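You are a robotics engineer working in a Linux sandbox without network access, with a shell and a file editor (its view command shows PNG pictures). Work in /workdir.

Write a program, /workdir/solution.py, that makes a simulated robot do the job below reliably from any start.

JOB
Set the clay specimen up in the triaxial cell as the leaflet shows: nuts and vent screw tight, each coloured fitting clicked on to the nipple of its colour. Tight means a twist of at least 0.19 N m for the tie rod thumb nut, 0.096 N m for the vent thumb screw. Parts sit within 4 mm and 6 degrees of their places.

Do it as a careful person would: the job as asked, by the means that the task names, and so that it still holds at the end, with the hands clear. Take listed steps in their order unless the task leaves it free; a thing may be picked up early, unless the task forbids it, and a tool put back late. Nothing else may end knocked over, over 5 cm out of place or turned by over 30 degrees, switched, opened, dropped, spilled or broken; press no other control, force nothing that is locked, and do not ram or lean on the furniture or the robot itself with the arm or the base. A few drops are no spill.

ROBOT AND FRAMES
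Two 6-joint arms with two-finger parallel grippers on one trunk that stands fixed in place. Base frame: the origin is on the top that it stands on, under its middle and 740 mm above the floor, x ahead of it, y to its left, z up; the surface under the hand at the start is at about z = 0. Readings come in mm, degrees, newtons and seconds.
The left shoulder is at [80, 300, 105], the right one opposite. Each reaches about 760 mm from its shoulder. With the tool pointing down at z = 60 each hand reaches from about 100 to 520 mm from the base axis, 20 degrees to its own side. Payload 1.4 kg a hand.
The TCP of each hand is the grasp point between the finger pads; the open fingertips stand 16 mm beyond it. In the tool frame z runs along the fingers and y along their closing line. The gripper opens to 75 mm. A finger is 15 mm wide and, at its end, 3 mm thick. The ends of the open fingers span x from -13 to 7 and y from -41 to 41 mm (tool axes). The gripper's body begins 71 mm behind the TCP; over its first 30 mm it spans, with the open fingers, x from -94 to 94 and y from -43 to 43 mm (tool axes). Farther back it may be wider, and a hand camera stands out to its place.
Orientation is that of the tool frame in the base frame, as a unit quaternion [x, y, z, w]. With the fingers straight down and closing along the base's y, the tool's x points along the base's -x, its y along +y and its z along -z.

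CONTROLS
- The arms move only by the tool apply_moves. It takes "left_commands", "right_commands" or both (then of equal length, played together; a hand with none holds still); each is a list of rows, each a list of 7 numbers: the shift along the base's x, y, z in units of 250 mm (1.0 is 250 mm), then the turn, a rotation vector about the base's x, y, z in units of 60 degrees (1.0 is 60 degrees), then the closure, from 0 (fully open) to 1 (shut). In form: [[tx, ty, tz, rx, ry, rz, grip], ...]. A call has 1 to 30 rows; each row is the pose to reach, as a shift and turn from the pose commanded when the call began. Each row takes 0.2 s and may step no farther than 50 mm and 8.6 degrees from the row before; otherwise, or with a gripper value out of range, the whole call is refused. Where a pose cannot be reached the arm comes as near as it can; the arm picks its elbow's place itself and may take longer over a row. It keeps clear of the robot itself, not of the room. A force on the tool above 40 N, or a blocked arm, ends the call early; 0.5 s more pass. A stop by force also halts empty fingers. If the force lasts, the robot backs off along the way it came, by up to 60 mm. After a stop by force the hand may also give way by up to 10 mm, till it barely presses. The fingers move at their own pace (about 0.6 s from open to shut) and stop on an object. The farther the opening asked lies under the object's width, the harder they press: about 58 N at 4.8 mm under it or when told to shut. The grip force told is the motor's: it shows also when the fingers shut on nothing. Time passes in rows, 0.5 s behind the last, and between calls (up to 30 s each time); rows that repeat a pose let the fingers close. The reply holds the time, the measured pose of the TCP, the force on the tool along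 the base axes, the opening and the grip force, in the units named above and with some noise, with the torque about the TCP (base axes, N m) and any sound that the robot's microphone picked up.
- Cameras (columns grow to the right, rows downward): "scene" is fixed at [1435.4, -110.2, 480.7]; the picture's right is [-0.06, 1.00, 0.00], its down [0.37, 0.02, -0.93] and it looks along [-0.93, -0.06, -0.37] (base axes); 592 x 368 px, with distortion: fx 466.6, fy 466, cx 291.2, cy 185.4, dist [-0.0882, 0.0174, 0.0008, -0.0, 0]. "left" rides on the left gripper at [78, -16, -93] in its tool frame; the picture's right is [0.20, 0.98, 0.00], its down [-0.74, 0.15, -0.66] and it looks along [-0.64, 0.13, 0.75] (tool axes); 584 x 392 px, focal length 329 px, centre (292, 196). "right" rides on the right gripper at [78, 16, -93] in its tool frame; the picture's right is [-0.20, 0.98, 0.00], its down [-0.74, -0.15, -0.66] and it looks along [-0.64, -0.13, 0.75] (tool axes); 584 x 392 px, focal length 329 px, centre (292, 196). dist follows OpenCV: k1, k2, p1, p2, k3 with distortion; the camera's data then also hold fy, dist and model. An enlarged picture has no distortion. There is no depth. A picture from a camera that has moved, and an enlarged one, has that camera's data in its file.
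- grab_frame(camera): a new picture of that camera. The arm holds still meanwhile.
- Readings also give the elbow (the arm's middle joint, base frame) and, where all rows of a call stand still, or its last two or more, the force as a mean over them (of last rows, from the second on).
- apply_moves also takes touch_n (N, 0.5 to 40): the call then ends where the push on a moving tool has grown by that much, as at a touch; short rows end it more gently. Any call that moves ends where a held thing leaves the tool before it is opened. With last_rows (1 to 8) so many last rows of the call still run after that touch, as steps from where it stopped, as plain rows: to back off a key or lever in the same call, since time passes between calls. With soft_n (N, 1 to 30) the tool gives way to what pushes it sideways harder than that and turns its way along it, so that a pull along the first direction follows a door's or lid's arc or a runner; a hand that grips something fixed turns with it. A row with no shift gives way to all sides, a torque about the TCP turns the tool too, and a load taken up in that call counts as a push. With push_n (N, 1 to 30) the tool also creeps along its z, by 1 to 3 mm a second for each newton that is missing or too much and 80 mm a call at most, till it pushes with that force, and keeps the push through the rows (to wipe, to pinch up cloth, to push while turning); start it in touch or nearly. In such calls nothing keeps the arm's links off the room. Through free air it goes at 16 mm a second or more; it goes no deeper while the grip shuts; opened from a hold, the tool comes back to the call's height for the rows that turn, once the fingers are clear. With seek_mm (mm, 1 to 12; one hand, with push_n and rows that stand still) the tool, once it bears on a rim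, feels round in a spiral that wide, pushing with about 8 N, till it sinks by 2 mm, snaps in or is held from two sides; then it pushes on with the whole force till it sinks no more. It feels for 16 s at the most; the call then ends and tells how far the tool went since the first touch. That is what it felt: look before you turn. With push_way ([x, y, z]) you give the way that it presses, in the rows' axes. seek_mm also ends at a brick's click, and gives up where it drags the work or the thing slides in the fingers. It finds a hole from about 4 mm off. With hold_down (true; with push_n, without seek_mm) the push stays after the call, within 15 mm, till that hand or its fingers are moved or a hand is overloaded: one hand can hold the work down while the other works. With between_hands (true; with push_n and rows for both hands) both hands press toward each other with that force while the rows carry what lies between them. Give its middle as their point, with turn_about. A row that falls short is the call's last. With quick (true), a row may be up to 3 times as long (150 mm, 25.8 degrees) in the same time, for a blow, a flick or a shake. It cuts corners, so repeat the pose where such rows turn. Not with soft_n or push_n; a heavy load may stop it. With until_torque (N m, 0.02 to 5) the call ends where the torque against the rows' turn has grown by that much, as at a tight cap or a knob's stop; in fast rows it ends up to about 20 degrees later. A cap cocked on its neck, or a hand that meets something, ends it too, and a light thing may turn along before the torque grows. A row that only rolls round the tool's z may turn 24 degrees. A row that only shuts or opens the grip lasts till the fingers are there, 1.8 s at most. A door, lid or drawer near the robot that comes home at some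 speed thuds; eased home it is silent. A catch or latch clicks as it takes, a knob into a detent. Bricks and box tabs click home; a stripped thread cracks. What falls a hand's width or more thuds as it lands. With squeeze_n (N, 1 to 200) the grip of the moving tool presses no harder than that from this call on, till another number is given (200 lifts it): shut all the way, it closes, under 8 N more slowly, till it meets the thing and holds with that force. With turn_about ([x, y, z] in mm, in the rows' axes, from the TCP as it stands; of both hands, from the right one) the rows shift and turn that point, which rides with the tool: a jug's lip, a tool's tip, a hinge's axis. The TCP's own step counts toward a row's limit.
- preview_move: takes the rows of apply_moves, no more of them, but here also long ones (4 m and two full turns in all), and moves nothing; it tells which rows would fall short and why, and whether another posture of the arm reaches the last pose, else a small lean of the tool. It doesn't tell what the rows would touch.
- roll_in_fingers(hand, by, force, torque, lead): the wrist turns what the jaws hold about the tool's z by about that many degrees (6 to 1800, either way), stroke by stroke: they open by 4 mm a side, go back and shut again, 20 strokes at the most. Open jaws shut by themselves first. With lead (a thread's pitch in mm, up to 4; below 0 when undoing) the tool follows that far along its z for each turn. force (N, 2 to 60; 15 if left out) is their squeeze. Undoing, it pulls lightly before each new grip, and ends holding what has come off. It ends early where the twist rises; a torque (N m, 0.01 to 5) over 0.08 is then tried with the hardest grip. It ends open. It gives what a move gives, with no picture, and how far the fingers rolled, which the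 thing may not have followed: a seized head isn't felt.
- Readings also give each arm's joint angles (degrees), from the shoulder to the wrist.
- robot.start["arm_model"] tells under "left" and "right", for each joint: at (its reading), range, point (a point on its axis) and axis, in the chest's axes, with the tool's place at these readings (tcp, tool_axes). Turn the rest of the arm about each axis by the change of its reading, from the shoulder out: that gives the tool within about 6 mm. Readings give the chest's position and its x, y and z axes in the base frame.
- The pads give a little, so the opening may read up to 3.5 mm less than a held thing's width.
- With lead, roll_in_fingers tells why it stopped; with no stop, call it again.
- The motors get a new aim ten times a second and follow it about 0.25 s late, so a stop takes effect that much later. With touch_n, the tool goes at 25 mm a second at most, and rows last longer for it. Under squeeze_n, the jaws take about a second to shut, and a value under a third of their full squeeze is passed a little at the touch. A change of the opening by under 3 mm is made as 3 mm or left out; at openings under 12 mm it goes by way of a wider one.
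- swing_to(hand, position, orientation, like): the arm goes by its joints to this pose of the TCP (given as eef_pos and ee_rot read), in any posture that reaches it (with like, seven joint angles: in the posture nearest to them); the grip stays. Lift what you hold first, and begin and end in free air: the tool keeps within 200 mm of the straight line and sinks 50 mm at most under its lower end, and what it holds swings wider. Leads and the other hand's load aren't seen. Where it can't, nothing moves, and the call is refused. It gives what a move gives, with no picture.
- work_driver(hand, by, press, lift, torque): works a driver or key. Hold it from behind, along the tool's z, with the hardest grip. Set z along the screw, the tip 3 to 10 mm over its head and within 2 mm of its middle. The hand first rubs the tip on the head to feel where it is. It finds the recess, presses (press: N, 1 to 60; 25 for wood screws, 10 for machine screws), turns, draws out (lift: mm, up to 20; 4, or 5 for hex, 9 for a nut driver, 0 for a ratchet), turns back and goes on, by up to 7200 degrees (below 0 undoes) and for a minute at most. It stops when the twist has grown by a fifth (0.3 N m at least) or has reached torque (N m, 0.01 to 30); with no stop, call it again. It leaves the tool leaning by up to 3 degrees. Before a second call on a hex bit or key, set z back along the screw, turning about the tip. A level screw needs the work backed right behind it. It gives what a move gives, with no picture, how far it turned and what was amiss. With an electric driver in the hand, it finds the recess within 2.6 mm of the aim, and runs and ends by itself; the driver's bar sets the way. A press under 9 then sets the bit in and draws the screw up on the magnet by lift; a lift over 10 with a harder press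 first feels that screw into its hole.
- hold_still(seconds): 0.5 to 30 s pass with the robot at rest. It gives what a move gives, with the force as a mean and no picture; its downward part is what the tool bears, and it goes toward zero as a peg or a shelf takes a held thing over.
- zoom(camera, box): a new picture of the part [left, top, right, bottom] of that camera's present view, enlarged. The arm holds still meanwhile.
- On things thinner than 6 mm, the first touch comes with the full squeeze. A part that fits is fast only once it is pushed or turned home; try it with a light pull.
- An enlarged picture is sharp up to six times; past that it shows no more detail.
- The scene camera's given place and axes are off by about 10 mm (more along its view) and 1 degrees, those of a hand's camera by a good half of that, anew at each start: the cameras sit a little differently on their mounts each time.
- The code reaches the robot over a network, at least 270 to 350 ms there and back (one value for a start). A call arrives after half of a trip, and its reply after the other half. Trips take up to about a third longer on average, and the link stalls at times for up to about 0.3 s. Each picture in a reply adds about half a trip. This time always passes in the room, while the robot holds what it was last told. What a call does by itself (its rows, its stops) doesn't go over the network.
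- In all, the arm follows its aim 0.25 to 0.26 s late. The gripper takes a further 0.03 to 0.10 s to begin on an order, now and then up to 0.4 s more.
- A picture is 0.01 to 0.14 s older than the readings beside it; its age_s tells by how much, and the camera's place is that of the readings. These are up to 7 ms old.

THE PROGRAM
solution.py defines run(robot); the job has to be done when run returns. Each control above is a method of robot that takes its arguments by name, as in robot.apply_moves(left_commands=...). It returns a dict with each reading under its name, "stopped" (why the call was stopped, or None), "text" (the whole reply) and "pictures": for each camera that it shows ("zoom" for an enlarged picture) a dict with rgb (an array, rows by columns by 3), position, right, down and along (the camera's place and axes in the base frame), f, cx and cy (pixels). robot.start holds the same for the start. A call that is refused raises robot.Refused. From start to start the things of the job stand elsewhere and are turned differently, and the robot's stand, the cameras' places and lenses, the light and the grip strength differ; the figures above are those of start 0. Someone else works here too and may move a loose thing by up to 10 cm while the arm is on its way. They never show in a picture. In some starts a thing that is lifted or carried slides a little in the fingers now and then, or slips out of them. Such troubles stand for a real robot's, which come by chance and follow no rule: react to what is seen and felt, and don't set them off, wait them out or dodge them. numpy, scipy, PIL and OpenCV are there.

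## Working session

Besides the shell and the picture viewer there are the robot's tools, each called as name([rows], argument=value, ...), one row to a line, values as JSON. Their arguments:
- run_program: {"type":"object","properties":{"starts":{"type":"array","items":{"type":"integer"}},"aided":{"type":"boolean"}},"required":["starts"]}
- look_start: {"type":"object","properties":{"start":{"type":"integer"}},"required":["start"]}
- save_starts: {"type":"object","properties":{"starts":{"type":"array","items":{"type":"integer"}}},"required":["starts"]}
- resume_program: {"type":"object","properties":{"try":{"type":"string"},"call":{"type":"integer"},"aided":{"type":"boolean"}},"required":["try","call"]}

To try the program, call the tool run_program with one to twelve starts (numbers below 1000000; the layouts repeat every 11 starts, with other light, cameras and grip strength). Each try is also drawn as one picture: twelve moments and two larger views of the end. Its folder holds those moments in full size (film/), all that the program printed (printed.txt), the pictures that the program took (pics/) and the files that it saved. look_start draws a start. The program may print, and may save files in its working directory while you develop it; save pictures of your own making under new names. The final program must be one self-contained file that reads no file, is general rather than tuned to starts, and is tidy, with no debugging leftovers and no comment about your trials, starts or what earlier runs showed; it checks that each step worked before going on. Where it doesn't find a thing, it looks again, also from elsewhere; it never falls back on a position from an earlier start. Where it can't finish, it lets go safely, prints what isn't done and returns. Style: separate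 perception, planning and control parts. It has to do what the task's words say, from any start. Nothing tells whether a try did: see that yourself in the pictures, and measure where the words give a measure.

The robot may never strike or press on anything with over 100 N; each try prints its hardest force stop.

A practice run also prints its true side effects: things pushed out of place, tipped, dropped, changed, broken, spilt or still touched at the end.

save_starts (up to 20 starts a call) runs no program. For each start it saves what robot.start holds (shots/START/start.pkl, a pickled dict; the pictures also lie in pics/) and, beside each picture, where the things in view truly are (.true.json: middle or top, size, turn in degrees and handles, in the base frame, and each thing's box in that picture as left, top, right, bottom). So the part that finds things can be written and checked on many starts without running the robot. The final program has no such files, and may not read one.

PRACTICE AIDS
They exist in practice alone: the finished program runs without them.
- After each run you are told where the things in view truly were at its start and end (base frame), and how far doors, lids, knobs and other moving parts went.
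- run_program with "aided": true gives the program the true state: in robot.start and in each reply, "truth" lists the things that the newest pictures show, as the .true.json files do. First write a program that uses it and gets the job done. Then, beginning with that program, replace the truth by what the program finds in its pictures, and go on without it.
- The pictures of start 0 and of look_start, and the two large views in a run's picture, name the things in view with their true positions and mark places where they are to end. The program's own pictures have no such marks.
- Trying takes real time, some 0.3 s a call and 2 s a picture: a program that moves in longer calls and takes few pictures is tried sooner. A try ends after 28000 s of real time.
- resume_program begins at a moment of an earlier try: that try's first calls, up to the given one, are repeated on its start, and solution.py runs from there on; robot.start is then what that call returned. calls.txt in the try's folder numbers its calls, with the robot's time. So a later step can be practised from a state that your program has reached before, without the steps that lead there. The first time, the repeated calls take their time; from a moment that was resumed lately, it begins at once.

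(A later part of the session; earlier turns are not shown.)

run_program(starts=[363,364,365,366,367,368,369,370,371,372,373])

```text
start 363: the program ran to its end; ended at 0 s after 0 calls; force stops 0; side effects: none; picture: runs/066_start363/film.png
truly, at the start (base frame, mm): triaxial cell base middle [466.0, -96.0, 99.0], turned 136.0 degrees; porous disc middle [789.0, -250.0, 20.0], turned 145.0 degrees; porous disc middle [732.0, -209.0, 20.0], turned 145.0 degrees; triaxial specimen middle [587.0, -209.0, 38.0], turned 117.0 degrees; loading pad middle [675.0, -169.0, 24.0], turned 145.0 degrees; cell chamber middle [508.0, -280.0, 71.0], turned 135.0 degrees; cell head middle [676.0, -386.0, 18.0], turned 129.0 degrees; tie rod washer middle [271.0, 20.0, 19.0], turned 146.0 degrees; loading ram middle [81.0, 65.0, 53.0], turned 146.0 degrees; tie rod thumb nut middle [232.0, -38.0, 16.0], turned 146.0 degrees; tie rod thumb nut middle [182.0, -4.0, 16.0], turned 146.0 degrees; tie rod thumb nut middle [133.0, 30.0, 16.0], turned 146.0 degrees; vent thumb screw middle [121.0, 123.0, 35.0], turned 146.0 degrees; cell line coupler middle [354.0, 198.0, 17.0], turned 131.0 degrees; back line coupler middle [445.0, 121.0, 17.0], turned 154.0 degrees; pore pressure sensor middle [304.0, 159.0, 25.0], turned 124.0 degrees
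truly, at the end (base frame, mm): triaxial cell base middle [466.0, -96.0, 99.0], turned 136.0 degrees; porous disc middle [789.0, -250.0, 20.0], turned 145.0 degrees; porous disc middle [732.0, -209.0, 20.0], turned 145.0 degrees; triaxial specimen middle [587.0, -209.0, 38.0], turned 117.0 degrees; loading pad middle [675.0, -169.0, 24.0], turned 145.0 degrees; cell chamber middle [508.0, -280.0, 71.0], turned 135.0 degrees; cell head middle [676.0, -386.0, 18.0], turned 129.0 degrees; tie rod washer middle [271.0, 20.0, 19.0], turned 146.0 degrees; loading ram middle [81.0, 65.0, 53.0], turned 146.0 degrees; tie rod thumb nut middle [232.0, -38.0, 16.0], turned 146.0 degrees; tie rod thumb nut middle [182.0, -4.0, 16.0], turned 146.0 degrees; tie rod thumb nut middle [133.0, 30.0, 16.0], turned 146.0 degrees; vent thumb screw middle [121.0, 123.0, 35.0], turned 146.0 degrees; cell line coupler middle [354.0, 198.0, 17.0], turned 131.0 degrees; back line coupler middle [445.0, 121.0, 17.0], turned 154.0 degrees; pore pressure sensor middle [304.0, 159.0, 25.0], turned 124.0 degrees
crash

start 364: the program ran to its end; ended at 0 s after 0 calls; force stops 0; side effects: none; picture: runs/066_start364/film.png
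truly, at the start (base frame, mm): triaxial cell base middle [415.0, -95.0, 99.0], turned 145.0 degrees; porous disc middle [787.0, -209.0, 20.0], turned 143.0 degrees; porous disc middle [731.0, -167.0, 20.0], turned 143.0 degrees; triaxial specimen middle [572.0, -151.0, 38.0], turned 125.0 degrees; loading pad middle [674.0, -125.0, 24.0], turned 143.0 degrees; cell chamber middle [501.0, -281.0, 71.0], turned 145.0 degrees; cell head middle [666.0, -387.0, 18.0], turned 167.0 degrees; loading ram middle [110.0, 66.0, 53.0], turned 153.0 degrees; tie rod thumb nut middle [272.0, -17.0, 16.0], turned 153.0 degrees; tie rod thumb nut middle [219.0, 10.0, 16.0], turned 153.0 degrees; tie rod thumb nut middle [165.0, 38.0, 16.0], turned 153.0 degrees; vent thumb screw middle [142.0, 128.0, 35.0], turned 153.0 degrees; cell line coupler middle [318.0, 226.0, 17.0], turned 124.0 degrees; back line coupler middle [432.0, 111.0, 17.0], turned 152.0 degrees; pore pressure sensor middle [330.0, 132.0, 25.0], turned 168.0 degrees; leaflet middle [441.0, -508.0, 133.0], turned 126.0 degrees
truly, at the end (base frame, mm): triaxial cell base middle [415.0, -95.0, 99.0], turned 145.0 degrees; porous disc middle [787.0, -209.0, 20.0], turned 143.0 degrees; porous disc middle [731.0, -167.0, 20.0], turned 143.0 degrees; triaxial specimen middle [572.0, -151.0, 38.0], turned 125.0 degrees; loading pad middle [674.0, -125.0, 24.0], turned 143.0 degrees; cell chamber middle [501.0, -281.0, 71.0], turned 145.0 degrees; cell head middle [666.0, -387.0, 18.0], turned 167.0 degrees; loading ram middle [110.0, 66.0, 53.0], turned 153.0 degrees; tie rod thumb nut middle [272.0, -17.0, 16.0], turned 153.0 degrees; tie rod thumb nut middle [219.0, 10.0, 16.0], turned 153.0 degrees; tie rod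 thumb nut middle [165.0, 38.0, 16.0], turned 153.0 degrees; vent thumb screw middle [142.0, 128.0, 35.0], turned 153.0 degrees; cell line coupler middle [318.0, 226.0, 17.0], turned 124.0 degrees; back line coupler middle [432.0, 111.0, 17.0], turned 152.0 degrees; pore pressure sensor middle [330.0, 132.0, 25.0], turned 168.0 degrees; leaflet middle [441.0, -508.0, 133.0], turned 126.0 degrees
crash

start 365: the program ran to its end; ended at 0 s after 0 calls; force stops 0; side effects: none; picture: runs/066_start365/film.png
truly, at the start (base frame, mm): triaxial cell base middle [426.0, -92.0, 99.0], turned 124.0 degrees; porous disc middle [779.0, -273.0, 20.0], turned 120.0 degrees; porous disc middle [744.0, -212.0, 20.0], turned 120.0 degrees; triaxial specimen middle [645.0, -62.0, 38.0], turned 151.0 degrees; loading pad middle [708.0, -152.0, 24.0], turned 120.0 degrees; cell chamber middle [547.0, -238.0, 71.0], turned 146.0 degrees; cell head middle [644.0, -351.0, 18.0], turned 137.0 degrees; loading ram middle [128.0, 158.0, 53.0], turned 122.0 degrees; tie rod thumb nut middle [225.0, 4.0, 16.0], turned 122.0 degrees; tie rod thumb nut middle [193.0, 54.0, 16.0], turned 122.0 degrees; tie rod thumb nut middle [161.0, 105.0, 16.0], turned 122.0 degrees; vent thumb screw middle [187.0, 195.0, 35.0], turned 122.0 degrees; cell line coupler middle [343.0, 177.0, 17.0], turned 109.0 degrees; back line coupler middle [444.0, 130.0, 17.0], turned 118.0 degrees; pore pressure sensor middle [444.0, 197.0, 25.0], turned 135.0 degrees; leaflet middle [446.0, -515.0, 133.0], turned 129.0 degrees
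truly, at the end (base frame, mm): triaxial cell base middle [426.0, -92.0, 99.0], turned 124.0 degrees; porous disc middle [779.0, -273.0, 20.0], turned 120.0 degrees; porous disc middle [744.0, -212.0, 20.0], turned 120.0 degrees; triaxial specimen middle [645.0, -62.0, 38.0], turned 151.0 degrees; loading pad middle [708.0, -152.0, 24.0], turned 120.0 degrees; cell chamber middle [547.0, -238.0, 71.0], turned 146.0 degrees; cell head middle [644.0, -351.0, 18.0], turned 137.0 degrees; loading ram middle [128.0, 158.0, 53.0], turned 122.0 degrees; tie rod thumb nut middle [225.0, 4.0, 16.0], turned 122.0 degrees; tie rod thumb nut middle [193.0, 54.0, 16.0], turned 122.0 degrees; tie rod thumb nut middle [161.0, 105.0, 16.0], turned 122.0 degrees; vent thumb screw middle [187.0, 195.0, 35.0], turned 122.0 degrees; cell line coupler middle [343.0, 177.0, 17.0], turned 109.0 degrees; back line coupler middle [444.0, 130.0, 17.0], turned 118.0 degrees; pore pressure sensor middle [444.0, 197.0, 25.0], turned 135.0 degrees; leaflet middle [446.0, -515.0, 133.0], turned 129.0 degrees
crash

start 366: the program ran to its end; ended at 0 s after 0 calls; force stops 0; side effects: none; picture: runs/066_start366/film.png
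truly, at the start (base frame, mm): triaxial cell base middle [413.0, -122.0, 99.0], turned 147.0 degrees; porous disc middle [773.0, -315.0, 20.0], turned 117.0 degrees; porous disc middle [741.0, -253.0, 20.0], turned 117.0 degrees; triaxial specimen middle [631.0, -25.0, 38.0], turned 157.0 degrees; loading pad middle [710.0, -190.0, 24.0], turned 117.0 degrees; cell chamber middle [556.0, -274.0, 71.0], turned 143.0 degrees; cell head middle [644.0, -413.0, 18.0], turned 136.0 degrees; loading ram middle [117.0, 111.0, 53.0], turned 145.0 degrees; tie rod thumb nut middle [265.0, 5.0, 16.0], turned 145.0 degrees; tie rod thumb nut middle [216.0, 40.0, 16.0], turned 145.0 degrees; tie rod thumb nut middle [167.0, 75.0, 16.0], turned 145.0 degrees; vent thumb screw middle [158.0, 168.0, 35.0], turned 145.0 degrees; cell line coupler middle [350.0, 212.0, 17.0], turned 169.0 degrees; back line coupler middle [455.0, 73.0, 17.0], turned 161.0 degrees; pore pressure sensor middle [423.0, 163.0, 25.0], turned 158.0 degrees; leaflet middle [402.0, -530.0, 133.0], turned 142.0 degrees
truly, at the end (base frame, mm): triaxial cell base middle [413.0, -122.0, 99.0], turned 147.0 degrees; porous disc middle [773.0, -315.0, 20.0], turned 117.0 degrees; porous disc middle [741.0, -253.0, 20.0], turned 117.0 degrees; triaxial specimen middle [631.0, -25.0, 38.0], turned 157.0 degrees; loading pad middle [710.0, -190.0, 24.0], turned 117.0 degrees; cell chamber middle [556.0, -274.0, 71.0], turned 143.0 degrees; cell head middle [644.0, -413.0, 18.0], turned 136.0 degrees; loading ram middle [117.0, 111.0, 53.0], turned 145.0 degrees; tie rod thumb nut middle [265.0, 5.0, 16.0], turned 145.0 degrees; tie rod thumb nut middle [216.0, 40.0, 16.0], turned 145.0 degrees; tie rod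 thumb nut middle [167.0, 75.0, 16.0], turned 145.0 degrees; vent thumb screw middle [158.0, 168.0, 35.0], turned 145.0 degrees; cell line coupler middle [350.0, 212.0, 17.0], turned 169.0 degrees; back line coupler middle [455.0, 73.0, 17.0], turned 161.0 degrees; pore pressure sensor middle [423.0, 163.0, 25.0], turned 158.0 degrees; leaflet middle [402.0, -530.0, 133.0], turned 142.0 degrees
crash

start 367: the program ran to its end; ended at 0 s after 0 calls; force stops 0; side effects: none; picture: runs/066_start367/film.png
truly, at the start (base frame, mm): triaxial cell base middle [431.0, -95.0, 99.0], turned 152.0 degrees; porous disc middle [746.0, -243.0, 20.0], turned 140.0 degrees; porous disc middle [692.0, -198.0, 20.0], turned 140.0 degrees; triaxial specimen middle [602.0, -16.0, 38.0], turned 128.0 degrees; loading pad middle [639.0, -153.0, 24.0], turned 140.0 degrees; cell chamber middle [578.0, -234.0, 71.0], turned 144.0 degrees; cell head middle [640.0, -374.0, 18.0], turned 136.0 degrees; tie rod washer middle [296.0, 60.0, 19.0], turned 162.0 degrees; loading ram middle [101.0, 49.0, 53.0], turned 162.0 degrees; tie rod thumb nut middle [274.0, -7.0, 16.0], turned 162.0 degrees; tie rod thumb nut middle [217.0, 11.0, 16.0], turned 162.0 degrees; tie rod thumb nut middle [160.0, 30.0, 16.0], turned 162.0 degrees; vent thumb screw middle [123.0, 116.0, 35.0], turned 162.0 degrees; cell line coupler middle [336.0, 165.0, 17.0], turned 133.0 degrees; back line coupler middle [461.0, 92.0, 17.0], turned 145.0 degrees; pore pressure sensor middle [421.0, 190.0, 25.0], turned 106.0 degrees
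truly, at the end (base frame, mm): triaxial cell base middle [431.0, -95.0, 99.0], turned 152.0 degrees; porous disc middle [746.0, -243.0, 20.0], turned 140.0 degrees; porous disc middle [692.0, -198.0, 20.0], turned 140.0 degrees; triaxial specimen middle [602.0, -16.0, 38.0], turned 128.0 degrees; loading pad middle [639.0, -153.0, 24.0], turned 140.0 degrees; cell chamber middle [578.0, -234.0, 71.0], turned 144.0 degrees; cell head middle [640.0, -374.0, 18.0], turned 136.0 degrees; tie rod washer middle [296.0, 60.0, 19.0], turned 162.0 degrees; loading ram middle [101.0, 49.0, 53.0], turned 162.0 degrees; tie rod thumb nut middle [274.0, -7.0, 16.0], turned 162.0 degrees; tie rod thumb nut middle [217.0, 11.0, 16.0], turned 162.0 degrees; tie rod thumb nut middle [160.0, 30.0, 16.0], turned 162.0 degrees; vent thumb screw middle [123.0, 116.0, 35.0], turned 162.0 degrees; cell line coupler middle [336.0, 165.0, 17.0], turned 133.0 degrees; back line coupler middle [461.0, 92.0, 17.0], turned 145.0 degrees; pore pressure sensor middle [421.0, 190.0, 25.0], turned 106.0 degrees
crash

start 368: the program ran to its end; ended at 0 s after 0 calls; force stops 0; side effects: none; picture: runs/066_start368/film.png
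truly, at the start (base frame, mm): triaxial cell base middle [421.0, -128.0, 99.0], turned 131.0 degrees; porous disc middle [762.0, -256.0, 20.0], turned 133.0 degrees; porous disc middle [714.0, -205.0, 20.0], turned 133.0 degrees; triaxial specimen middle [589.0, 15.0, 38.0], turned 127.0 degrees; loading pad middle [667.0, -154.0, 24.0], turned 133.0 degrees; cell chamber middle [569.0, -240.0, 71.0], turned 134.0 degrees; cell head middle [663.0, -366.0, 18.0], turned 135.0 degrees; tie rod washer middle [317.0, 29.0, 19.0], turned 144.0 degrees; tie rod washer middle [268.0, 65.0, 19.0], turned 144.0 degrees; loading ram middle [128.0, 81.0, 53.0], turned 144.0 degrees; tie rod thumb nut middle [275.0, -27.0, 16.0], turned 144.0 degrees; tie rod thumb nut middle [227.0, 8.0, 16.0], turned 144.0 degrees; tie rod thumb nut middle [178.0, 44.0, 16.0], turned 144.0 degrees; vent thumb screw middle [170.0, 137.0, 35.0], turned 144.0 degrees; cell line coupler middle [444.0, 171.0, 17.0], turned 120.0 degrees; back line coupler middle [428.0, 120.0, 17.0], turned 149.0 degrees
truly, at the end (base frame, mm): triaxial cell base middle [421.0, -128.0, 99.0], turned 131.0 degrees; porous disc middle [762.0, -256.0, 20.0], turned 133.0 degrees; porous disc middle [714.0, -205.0, 20.0], turned 133.0 degrees; triaxial specimen middle [589.0, 15.0, 38.0], turned 127.0 degrees; loading pad middle [667.0, -154.0, 24.0], turned 133.0 degrees; cell chamber middle [569.0, -240.0, 71.0], turned 134.0 degrees; cell head middle [663.0, -366.0, 18.0], turned 135.0 degrees; tie rod washer middle [317.0, 29.0, 19.0], turned 144.0 degrees; tie rod washer middle [268.0, 65.0, 19.0], turned 144.0 degrees; loading ram middle [128.0, 81.0, 53.0], turned 144.0 degrees; tie rod thumb nut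 middle [275.0, -27.0, 16.0], turned 144.0 degrees; tie rod thumb nut middle [227.0, 8.0, 16.0], turned 144.0 degrees; tie rod thumb nut middle [178.0, 44.0, 16.0], turned 144.0 degrees; vent thumb screw middle [170.0, 137.0, 35.0], turned 144.0 degrees; cell line coupler middle [444.0, 171.0, 17.0], turned 120.0 degrees; back line coupler middle [428.0, 120.0, 17.0], turned 149.0 degrees
crash

start 369: the program ran to its end; ended at 0 s after 0 calls; force stops 0; side effects: none; picture: runs/066_start369/film.png
truly, at the start (base frame, mm): triaxial cell base middle [417.0, -126.0, 99.0], turned 128.0 degrees; porous disc middle [762.0, -222.0, 20.0], turned 134.0 degrees; porous disc middle [713.0, -172.0, 20.0], turned 134.0 degrees; triaxial specimen middle [569.0, -25.0, 38.0], turned 160.0 degrees; loading pad middle [664.0, -122.0, 24.0], turned 134.0 degrees; cell chamber middle [469.0, -302.0, 71.0], turned 130.0 degrees; cell head middle [667.0, -357.0, 18.0], turned 128.0 degrees; loading ram middle [87.0, 52.0, 53.0], turned 143.0 degrees; tie rod thumb nut middle [233.0, -58.0, 16.0], turned 143.0 degrees; tie rod thumb nut middle [185.0, -22.0, 16.0], turned 143.0 degrees; tie rod thumb nut middle [137.0, 14.0, 16.0], turned 143.0 degrees; vent thumb screw middle [129.0, 108.0, 35.0], turned 143.0 degrees; cell line coupler middle [273.0, 183.0, 17.0], turned 134.0 degrees; back line coupler middle [400.0, 112.0, 17.0], turned 136.0 degrees; pore pressure sensor middle [362.0, 130.0, 25.0], turned 123.0 degrees; leaflet middle [386.0, -530.0, 133.0], turned 137.0 degrees
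truly, at the end (base frame, mm): triaxial cell base middle [417.0, -126.0, 99.0], turned 128.0 degrees; porous disc middle [762.0, -222.0, 20.0], turned 134.0 degrees; porous disc middle [713.0, -172.0, 20.0], turned 134.0 degrees; triaxial specimen middle [569.0, -25.0, 38.0], turned 160.0 degrees; loading pad middle [664.0, -122.0, 24.0], turned 134.0 degrees; cell chamber middle [469.0, -302.0, 71.0], turned 130.0 degrees; cell head middle [667.0, -357.0, 18.0], turned 128.0 degrees; loading ram middle [87.0, 52.0, 53.0], turned 143.0 degrees; tie rod thumb nut middle [233.0, -58.0, 16.0], turned 143.0 degrees; tie rod thumb nut middle [185.0, -22.0, 16.0], turned 143.0 degrees; tie rod thumb nut middle [137.0, 14.0, 16.0], turned 143.0 degrees; vent thumb screw middle [129.0, 108.0, 35.0], turned 143.0 degrees; cell line coupler middle [273.0, 183.0, 17.0], turned 134.0 degrees; back line coupler middle [400.0, 112.0, 17.0], turned 136.0 degrees; pore pressure sensor middle [362.0, 130.0, 25.0], turned 123.0 degrees; leaflet middle [386.0, -530.0, 133.0], turned 137.0 degrees
crash

start 370: the program ran to its end; ended at 0 s after 0 calls; force stops 0; side effects: none; picture: runs/066_start370/film.png
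truly, at the start (base frame, mm): triaxial cell base middle [396.0, -94.0, 99.0], turned 130.0 degrees; porous disc middle [800.0, -287.0, 20.0], turned 144.0 degrees; porous disc middle [743.0, -246.0, 20.0], turned 144.0 degrees; triaxial specimen middle [616.0, -8.0, 38.0], turned 105.0 degrees; loading pad middle [687.0, -205.0, 24.0], turned 144.0 degrees; cell chamber middle [530.0, -196.0, 71.0], turned 130.0 degrees; cell head middle [659.0, -379.0, 18.0], turned 158.0 degrees; tie rod washer middle [303.0, 90.0, 19.0], turned 143.0 degrees; tie rod washer middle [255.0, 127.0, 19.0], turned 143.0 degrees; tie rod washer middle [207.0, 163.0, 19.0], turned 143.0 degrees; loading ram middle [116.0, 144.0, 53.0], turned 143.0 degrees; tie rod thumb nut middle [261.0, 35.0, 16.0], turned 143.0 degrees; tie rod thumb nut middle [213.0, 71.0, 16.0], turned 143.0 degrees; tie rod thumb nut middle [165.0, 107.0, 16.0], turned 143.0 degrees; vent thumb screw middle [158.0, 200.0, 35.0], turned 143.0 degrees; cell line coupler middle [378.0, 212.0, 17.0], turned 168.0 degrees
truly, at the end (base frame, mm): triaxial cell base middle [396.0, -94.0, 99.0], turned 130.0 degrees; porous disc middle [800.0, -287.0, 20.0], turned 144.0 degrees; porous disc middle [743.0, -246.0, 20.0], turned 144.0 degrees; triaxial specimen middle [616.0, -8.0, 38.0], turned 105.0 degrees; loading pad middle [687.0, -205.0, 24.0], turned 144.0 degrees; cell chamber middle [530.0, -196.0, 71.0], turned 130.0 degrees; cell head middle [659.0, -379.0, 18.0], turned 158.0 degrees; tie rod washer middle [303.0, 90.0, 19.0], turned 143.0 degrees; tie rod washer middle [255.0, 127.0, 19.0], turned 143.0 degrees; tie rod washer middle [207.0, 163.0, 19.0], turned 143.0 degrees; loading ram middle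 [116.0, 144.0, 53.0], turned 143.0 degrees; tie rod thumb nut middle [261.0, 35.0, 16.0], turned 143.0 degrees; tie rod thumb nut middle [213.0, 71.0, 16.0], turned 143.0 degrees; tie rod thumb nut middle [165.0, 107.0, 16.0], turned 143.0 degrees; vent thumb screw middle [158.0, 200.0, 35.0], turned 143.0 degrees; cell line coupler middle [378.0, 212.0, 17.0], turned 168.0 degrees
crash

start 371: the program ran to its end; ended at 0 s after 0 calls; force stops 0; side effects: none; picture: runs/066_start371/film.png
truly, at the start (base frame, mm): triaxial cell base middle [474.0, -62.0, 99.0], turned 146.0 degrees; porous disc middle [753.0, -283.0, 20.0], turned 108.0 degrees; porous disc middle [732.0, -216.0, 20.0], turned 108.0 degrees; triaxial specimen middle [621.0, -118.0, 38.0], turned 127.0 degrees; loading pad middle [710.0, -150.0, 24.0], turned 108.0 degrees; cell chamber middle [551.0, -231.0, 71.0], turned 127.0 degrees; cell head middle [614.0, -384.0, 18.0], turned 127.0 degrees; tie rod washer middle [277.0, 39.0, 19.0], turned 121.0 degrees; tie rod washer middle [246.0, 90.0, 19.0], turned 121.0 degrees; loading ram middle [124.0, 159.0, 53.0], turned 121.0 degrees; tie rod thumb nut middle [217.0, 3.0, 16.0], turned 121.0 degrees; tie rod thumb nut middle [186.0, 54.0, 16.0], turned 121.0 degrees; tie rod thumb nut middle [155.0, 106.0, 16.0], turned 121.0 degrees; vent thumb screw middle [184.0, 195.0, 35.0], turned 121.0 degrees; cell line coupler middle [431.0, 169.0, 17.0], turned 155.0 degrees; back line coupler middle [408.0, 122.0, 17.0], turned 147.0 degrees
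truly, at the end (base frame, mm): triaxial cell base middle [474.0, -62.0, 99.0], turned 146.0 degrees; porous disc middle [753.0, -283.0, 20.0], turned 108.0 degrees; porous disc middle [732.0, -216.0, 20.0], turned 108.0 degrees; triaxial specimen middle [621.0, -118.0, 38.0], turned 127.0 degrees; loading pad middle [710.0, -150.0, 24.0], turned 108.0 degrees; cell chamber middle [551.0, -231.0, 71.0], turned 127.0 degrees; cell head middle [614.0, -384.0, 18.0], turned 127.0 degrees; tie rod washer middle [277.0, 39.0, 19.0], turned 121.0 degrees; tie rod washer middle [246.0, 90.0, 19.0], turned 121.0 degrees; loading ram middle [124.0, 159.0, 53.0], turned 121.0 degrees; tie rod thumb nut middle [217.0, 3.0, 16.0], turned 121.0 degrees; tie rod thumb nut middle [186.0, 54.0, 16.0], turned 121.0 degrees; tie rod thumb nut middle [155.0, 106.0, 16.0], turned 121.0 degrees; vent thumb screw middle [184.0, 195.0, 35.0], turned 121.0 degrees; cell line coupler middle [431.0, 169.0, 17.0], turned 155.0 degrees; back line coupler middle [408.0, 122.0, 17.0], turned 147.0 degrees
crash

start 372: the program ran to its end; ended at 0 s after 0 calls; force stops 0; side effects: none; picture: runs/066_start372/film.png
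truly, at the start (base frame, mm): triaxial cell base middle [413.0, -98.0, 99.0], turned 143.0 degrees; porous disc middle [802.0, -278.0, 20.0], turned 129.0 degrees; porous disc middle [758.0, -223.0, 20.0], turned 129.0 degrees; triaxial specimen middle [641.0, -69.0, 38.0], turned 147.0 degrees; loading pad middle [714.0, -169.0, 24.0], turned 129.0 degrees; cell chamber middle [509.0, -277.0, 71.0], turned 97.0 degrees; cell head middle [656.0, -381.0, 18.0], turned 139.0 degrees; tie rod washer middle [286.0, 21.0, 19.0], turned 116.0 degrees; tie rod washer middle [259.0, 74.0, 19.0], turned 116.0 degrees; loading ram middle [142.0, 152.0, 53.0], turned 116.0 degrees; tie rod thumb nut middle [224.0, -11.0, 16.0], turned 116.0 degrees; tie rod thumb nut middle [197.0, 43.0, 16.0], turned 116.0 degrees; tie rod thumb nut middle [170.0, 97.0, 16.0], turned 116.0 degrees; vent thumb screw middle [205.0, 183.0, 35.0], turned 116.0 degrees; cell line coupler middle [342.0, 178.0, 17.0], turned 156.0 degrees; back line coupler middle [411.0, 121.0, 17.0], turned 103.0 degrees
truly, at the end (base frame, mm): triaxial cell base middle [413.0, -98.0, 99.0], turned 143.0 degrees; porous disc middle [802.0, -278.0, 20.0], turned 129.0 degrees; porous disc middle [758.0, -223.0, 20.0], turned 129.0 degrees; triaxial specimen middle [641.0, -69.0, 38.0], turned 147.0 degrees; loading pad middle [714.0, -169.0, 24.0], turned 129.0 degrees; cell chamber middle [509.0, -277.0, 71.0], turned 97.0 degrees; cell head middle [656.0, -381.0, 18.0], turned 139.0 degrees; tie rod washer middle [286.0, 21.0, 19.0], turned 116.0 degrees; tie rod washer middle [259.0, 74.0, 19.0], turned 116.0 degrees; loading ram middle [142.0, 152.0, 53.0], turned 116.0 degrees; tie rod thumb nut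 middle [224.0, -11.0, 16.0], turned 116.0 degrees; tie rod thumb nut middle [197.0, 43.0, 16.0], turned 116.0 degrees; tie rod thumb nut middle [170.0, 97.0, 16.0], turned 116.0 degrees; vent thumb screw middle [205.0, 183.0, 35.0], turned 116.0 degrees; cell line coupler middle [342.0, 178.0, 17.0], turned 156.0 degrees; back line coupler middle [411.0, 121.0, 17.0], turned 103.0 degrees
crash

start 373: the program ran to its end; ended at 0 s after 0 calls; force stops 0; side effects: none; picture: runs/066_start373/film.png
truly, at the start (base frame, mm): triaxial cell base middle [409.0, -94.0, 99.0], turned 145.0 degrees; porous disc middle [815.0, -264.0, 20.0], turned 128.0 degrees; porous disc middle [772.0, -209.0, 20.0], turned 128.0 degrees; triaxial specimen middle [648.0, -73.0, 38.0], turned 166.0 degrees; loading pad middle [729.0, -154.0, 24.0], turned 128.0 degrees; cell chamber middle [545.0, -268.0, 71.0], turned 119.0 degrees; cell head middle [668.0, -375.0, 18.0], turned 141.0 degrees; loading ram middle [123.0, 129.0, 53.0], turned 121.0 degrees; tie rod thumb nut middle [217.0, -26.0, 16.0], turned 121.0 degrees; tie rod thumb nut middle [186.0, 25.0, 16.0], turned 121.0 degrees; tie rod thumb nut middle [155.0, 76.0, 16.0], turned 121.0 degrees; vent thumb screw middle [183.0, 166.0, 35.0], turned 121.0 degrees; cell line coupler middle [400.0, 222.0, 17.0], turned 120.0 degrees; back line coupler middle [493.0, 89.0, 17.0], turned 119.0 degrees; pore pressure sensor middle [453.0, 174.0, 25.0], turned 161.0 degrees; leaflet middle [466.0, -519.0, 133.0], turned 124.0 degrees
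truly, at the end (base frame, mm): triaxial cell base middle [409.0, -94.0, 99.0], turned 145.0 degrees; porous disc middle [815.0, -264.0, 20.0], turned 128.0 degrees; porous disc middle [772.0, -209.0, 20.0], turned 128.0 degrees; triaxial specimen middle [648.0, -73.0, 38.0], turned 166.0 degrees; loading pad middle [729.0, -154.0, 24.0], turned 128.0 degrees; cell chamber middle [545.0, -268.0, 71.0], turned 119.0 degrees; cell head middle [668.0, -375.0, 18.0], turned 141.0 degrees; loading ram middle [123.0, 129.0, 53.0], turned 121.0 degrees; tie rod thumb nut middle [217.0, -26.0, 16.0], turned 121.0 degrees; tie rod thumb nut middle [186.0, 25.0, 16.0], turned 121.0 degrees; tie rod thumb nut middle [155.0, 76.0, 16.0], turned 121.0 degrees; vent thumb screw middle [183.0, 166.0, 35.0], turned 121.0 degrees; cell line coupler middle [400.0, 222.0, 17.0], turned 120.0 degrees; back line coupler middle [493.0, 89.0, 17.0], turned 119.0 degrees; pore pressure sensor middle [453.0, 174.0, 25.0], turned 161.0 degrees; leaflet middle [466.0, -519.0, 133.0], turned 124.0 degrees
crash
```

```bash
cd /workdir; ls logs | tail -3; tail -20 logs/066_start363/log.txt; cat solution.py | head -40
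```

```text
lock0
lock1
lock2
         ~~~~~~~^^^
  File "/workdir/dev/frozen/29185229/sol.py", line 3078, in run
    job.carry_out(*step)
    ~~~~~~~~~~~~~^^^^^^^
  File "/workdir/dev/frozen/29185229/tracer.py", line 115, in carry_out
    return co(s,f,*a)
  File "/workdir/dev/frozen/29185229/sol.py", line 2749, in carry_out
    return step(*arguments)
  File "/workdir/dev/frozen/29185229/tracer.py", line 112, in f
    try: return step(*a)
                ~~~~^^^^
  File "/workdir/dev/frozen/29185229/sol.py", line 2813, in find_parts
    self.sight.survey(self.plan.arms)
    ~~~~~~~~~~~~~~~~~^^^^^^^^^^^^^^^^
  File "/workdir/dev/frozen/29185229/tracer.py", line 57, in g
    before={x:x.pose for x in s.bodies}; h0=arm and arm.pose; g0=arm and arm.load and arm.held; t=time.process_time(); DEPTH+=1
                                                    ^^^^^^^^
AttributeError: 'tuple' object has no attribute 'pose'

## end t0 c0 real0 cpu0
import os; os.environ['OMP_NUM_THREADS']='1'
import sys; sys.path.insert(0,'/workdir/dev/frozen/29185229')
import tracer
from sol import *
choose=None

def run(robot): tracer.run(robot,choose)
```

```bash
cd /workdir; cat dev/tracer.py; wc -l src/*.py; ls tries 2>/dev/null | tail -3; ls
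```

```text
"""dev only: logs a run to /workdir/logs/<run>/ ; mode by start number"""
import fcntl,os,sys,re,time,pickle,traceback,io
import sol
from sol import *
np.set_printoptions(precision=1,suppress=True,linewidth=250)
RUN=os.path.basename(os.getcwd()); START=int(RUN.split('start')[-1]) if 'start' in RUN else 0
D='/workdir/logs/'+RUN; LOG=None; J=None; R=None; N=0
def log(*a):
    LOG.write(' '.join(map(str,a))+'\n'); LOG.flush()
class Proxy:
    def __init__(s,r): s.r,s.start,s.Refused,s.n,s.clock,s.pics,s.truth,s.last=r,r.start,r.Refused,0,0,[],None,None
    def __getattr__(s,name):
        f=getattr(s.r,name)
        def g(**k):
            try: rep=f(**k)
            except s.Refused as e: log('  REFUSED',name,e); raise
            s.n+=1; s.clock=rep.get('clock',s.clock)
            if rep.get('truth') and k.get('camera')=='scene': s.truth=rep['truth']
            if name in('zoom','grab_frame'): s.pics.append((s.n,{c:{a:b for a,b in p.items() if a!='rgb'} for c,p in rep['pictures'].items()}))
            else:
                s.last=rep
                odd=[l for l in rep.get('text','').splitlines() if not l.startswith(('left_','right_','chest','clock','stops so','truth','left joints','right joints')) and l.strip()]
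                if odd or rep.get('stopped'): log(f'  call{s.n} t{s.clock:.0f}',(' | '.join(odd) or rep.get('stopped')).replace('; the commanded pose is now the measured one','')[:260])
            return rep
        return g
class Pk(pickle.Pickler):
    def persistent_id(s,o):
        if o is R: return('robot',)
        if isinstance(o,Shape): return SID.get(id(o))
        if isinstance(o,np.ndarray) and o.ndim==3 and o.size>1e5: return('img',o.shape)
SID={id(v):(n,k) for n in('SHAPES','FINGERS','PALMS') for k,v in getattr(sol,n).items()}; SID.update({id(v):('LINKS',k) for k,v in enumerate(LINKS)})
def state(args):
    b=io.BytesIO(); Pk(b).dump((J,args)); return b.getvalue()
TN={'base':'cell base','disc':'disc','specimen':'specimen','pad':'pad','chamber':'chamber','head':'head','ram':'ram','nut':'nut','vent screw':'vent','red':'coupler','blue':'coupler','yellow':'sensor'}
def err(b):
    if not R.truth or b.name not in TN: return ''
    c=[np.array(t['centre'],float) for t in R.truth if TN[b.name] in t['name']]
    h=[t['size'][2] for t in R.truth if TN[b.name] in t['name']]
    if not c: return ''
    p=b.pose((0,-27.5*(b.name=='base'),0)); e=min((p+b.pose.axis*z/2-x for x,z in zip(c,h)),key=norm)
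    return f'E{e}'
def six(a,b):
    return f'{b.pos-a.pos}{turn_of(b.rot@a.rot.T)/DEG}'
MER=[]
bf=Sight.best_fit
def best_fit(*a):
    m=bf(*a); MER.append(m); return m
Sight.best_fit=staticmethod(best_fit)
DEPTH=0
def seeing(name):
    f=getattr(Sight,name)
    def g(s,*a,**k):
        global N,DEPTH
        if DEPTH: return f(s,*a,**k)
        N+=1; st=state((name,a,k)); R.pics.clear(); MER.clear(); arm=a[0] if a else None
        tgt=a[3] if name=='look' and len(a)>3 else a[1] if name=='search' else None
        before={x:x.pose for x in s.bodies}; h0=arm and arm.pose; g0=arm and arm.load and arm.held; t=time.process_time(); DEPTH+=1
        lock=open(f'/workdir/logs/lock{os.getpid()%3}','w')
        if name in('survey','search'): fcntl.flock(lock,fcntl.LOCK_EX)
        try: r=f(s,*a,**k)
        finally: lock.close(); DEPTH-=1; pickle.dump((st,list(R.pics)),open(f'{D}/{N}.pkl','wb'))
        o=f'  {name}#{N} c{R.n} {r if isinstance(r,(bool,np.bool_)) else np.round(r,2) if isinstance(r,float) else ""} {np.round(MER,2).tolist()} {time.process_time()-t:.0f}s'
        if name in('look','place_hand'): o+=' hand'+six(h0,arm.pose)
        if arm and arm.load: o+=f' grasp{arm.pose.rot@(arm.held.pos-g0.pos)}{arm.pose.rot@turn_of(arm.held.rot@g0.rot.T)/DEG}'+(err(arm.load) if name=='look' else '')
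        if tgt: o+=f' {tgt.name}{tgt.pose.pos-before[tgt].pos}{wrap(tgt.pose.yaw-before[tgt].yaw)/DEG:.0f}'+err(tgt)
        if name=='survey': o+=' doubtful '+str([b.name for b in s.bodies if b.lost])+' '+' '.join(b.name+err(b) for b in s.bodies if b.parent is None and b.name in TN)
        log(o); return r
    setattr(Sight,name,g)
for n in('look','in_hand','place_hand','search','survey'): seeing(n)
def after(cls,name,show):
    raw=cls.__dict__[name]; f=getattr(cls,name)
    def g(*a,**k):
        r=f(*a,**k); o=show(a,r)
        if o: log('  '+o)
        return r
    setattr(cls,name,staticmethod(g) if isinstance(raw,staticmethod) else g)
def gs(r): return 'NONE' if r[1] is None else f'{r[0]:.2f} az{r[1].azimuth:.0f} t{r[1].tilt}'
def force(arm): return np.array(R.last.get(arm.side+'_ft_force'))
TR=[]
def tr():
    o=' '.join(TR); TR.clear(); return o
def miss(arm):
    w=arm.model.chain(arm.wanted)[0]; return -arm.miss(w)
after(Arm,'steer',lambda a,r:TR.append('%.1f,%.1f,%.1f'%tuple(miss(a[0]))))
after(Arm,'settle',lambda a,r:f'settle {r:.1f} '+tr()[-60:])
after(Arm,'grip',lambda a,r:a[1]==0 and f'shut {a[0].opening:.1f} miss{miss(a[0])} F{R.last[a[0].side+"_gripper_force"]}')
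after(Arm,'press',lambda a,r:f'press {a[2]} miss{miss(a[0])} F{force(a[0])} tilt{np.arccos(-a[0].pose.axis[2])/DEG:.0f}/{np.arccos(-a[1].axis[2])/DEG:.0f} '+tr())
after(Sight,'centre_on_trunk',lambda a,r:None)
after(Sight,'learn_arm',lambda a,r:f'learnt {r} elbow {a[1].model.elbow_limit:.0f}')
after(Skills,'close_on',lambda a,r:f'close_on {a[2].body.name} az{a[2].azimuth:.0f} t{a[2].tilt} {r}')
after(Skills,'insert',lambda a,r:'insert '+tr())
after(Skills,'feel_for_hole',lambda a,r:f'FEEL {r} miss{miss(a[0])} after '+tr())
after(Skills,'descend',lambda a,r:'descend '+tr())
after(Skills,'stack',lambda a,r:'left '+tr())
after(Skills,'release',lambda a,r:f'released {r.name} at {r.pose.pos} off{r.pose.pos-a[1].pose.pos} t{R.clock:.0f}')
after(Skills,'travel',lambda a,r:f'at {a[1].side[0]}{a[1].pose.pos} miss{miss(a[1])} c{R.n} w{a[1].opening:.1f} '+tr())
after(Skills,'gauge',lambda a,r:f'z {a[2].pose.pos[2]:.2f}')
after(Skills,'tighten',lambda a,r:f'TIGHT {r}')
after(Skills,'put_back',lambda a,r:'PUT BACK')
after(Sight,'learn_mount',lambda a,r:f'mount {r} '+six(camera_mount(a[0].side),a[0].camera.local))
after(Planner,'slide',lambda a,r:'slide '+gs(r)+(f' {a[2].pose.pos[:2]},{a[2].pose.yaw/DEG:.0f}->{r[2].pos[:2]},{r[2].yaw/DEG:.0f}' if r[2] else ''))
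after(Planner,'arc',lambda a,r:f'arc {r and tuple(map(int,r))}')
g0_=Arm.grip
def grip(s,o,*a,**k):
    if sys._getframe(1).f_code.co_name=='tighten' and o: log(f'  twist {s.torque[2]:.2f} miss{miss(s)} az{bearing(ahead(s.pose))/DEG:.0f}')
    return g0_(s,o,*a,**k)
Arm.grip=grip
def carry_out(s,step,*a):
    def f(*a):
        log(f'## {step.__name__}{a} try{s.failures} t{R.clock:.0f} c{R.n} real{time.time()-T0:.0f}')
        open(f'{D}/step{R.n}.pkl','wb').write(state(None))
        try: return step(*a)
        except Trouble as e: log('  !!!',e,'>'.join(f.name for f in traceback.extract_tb(e.__traceback__)[1:] if f.name!='g'),tr()); raise
        except Exception: log('  !!! CRASH',traceback.format_exc()[-900:]); raise
    return co(s,f,*a)
co=Job.carry_out; Job.carry_out=carry_out
ini=Job.__init__
def init(s,r):
    global J
    ini(s,r); J=s
Job.__init__=init
def run(robot,choose=None):
    global LOG,R,T0
    os.makedirs(D,exist_ok=True); LOG=open(D+'/log.txt','w'); R=Proxy(robot); T0=time.time()
    if choose:
        st=Job.steps; Job.steps=lambda s:choose(s,st(s),START)
    try: sol.run(R)
    except Exception: log(traceback.format_exc()); print('crash')
    log(f'## end t{R.clock:.0f} c{R.n} real{time.time()-T0:.0f} cpu{time.process_time():.0f}')
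   340 src/a_geometry.py
   180 src/b_parts.py
   447 src/d_fit.py
   261 src/d_sight.py
    89 src/e_kin.py
   134 src/f_hand.py
   192 src/g_plan.py
   441 src/g_tasks.py
   235 src/h_arm.py
   382 src/i_skills.py
   383 src/j_job.py
  3084 total
dev
logs
pics
runs
shots
solution.py
src
start0
v
```

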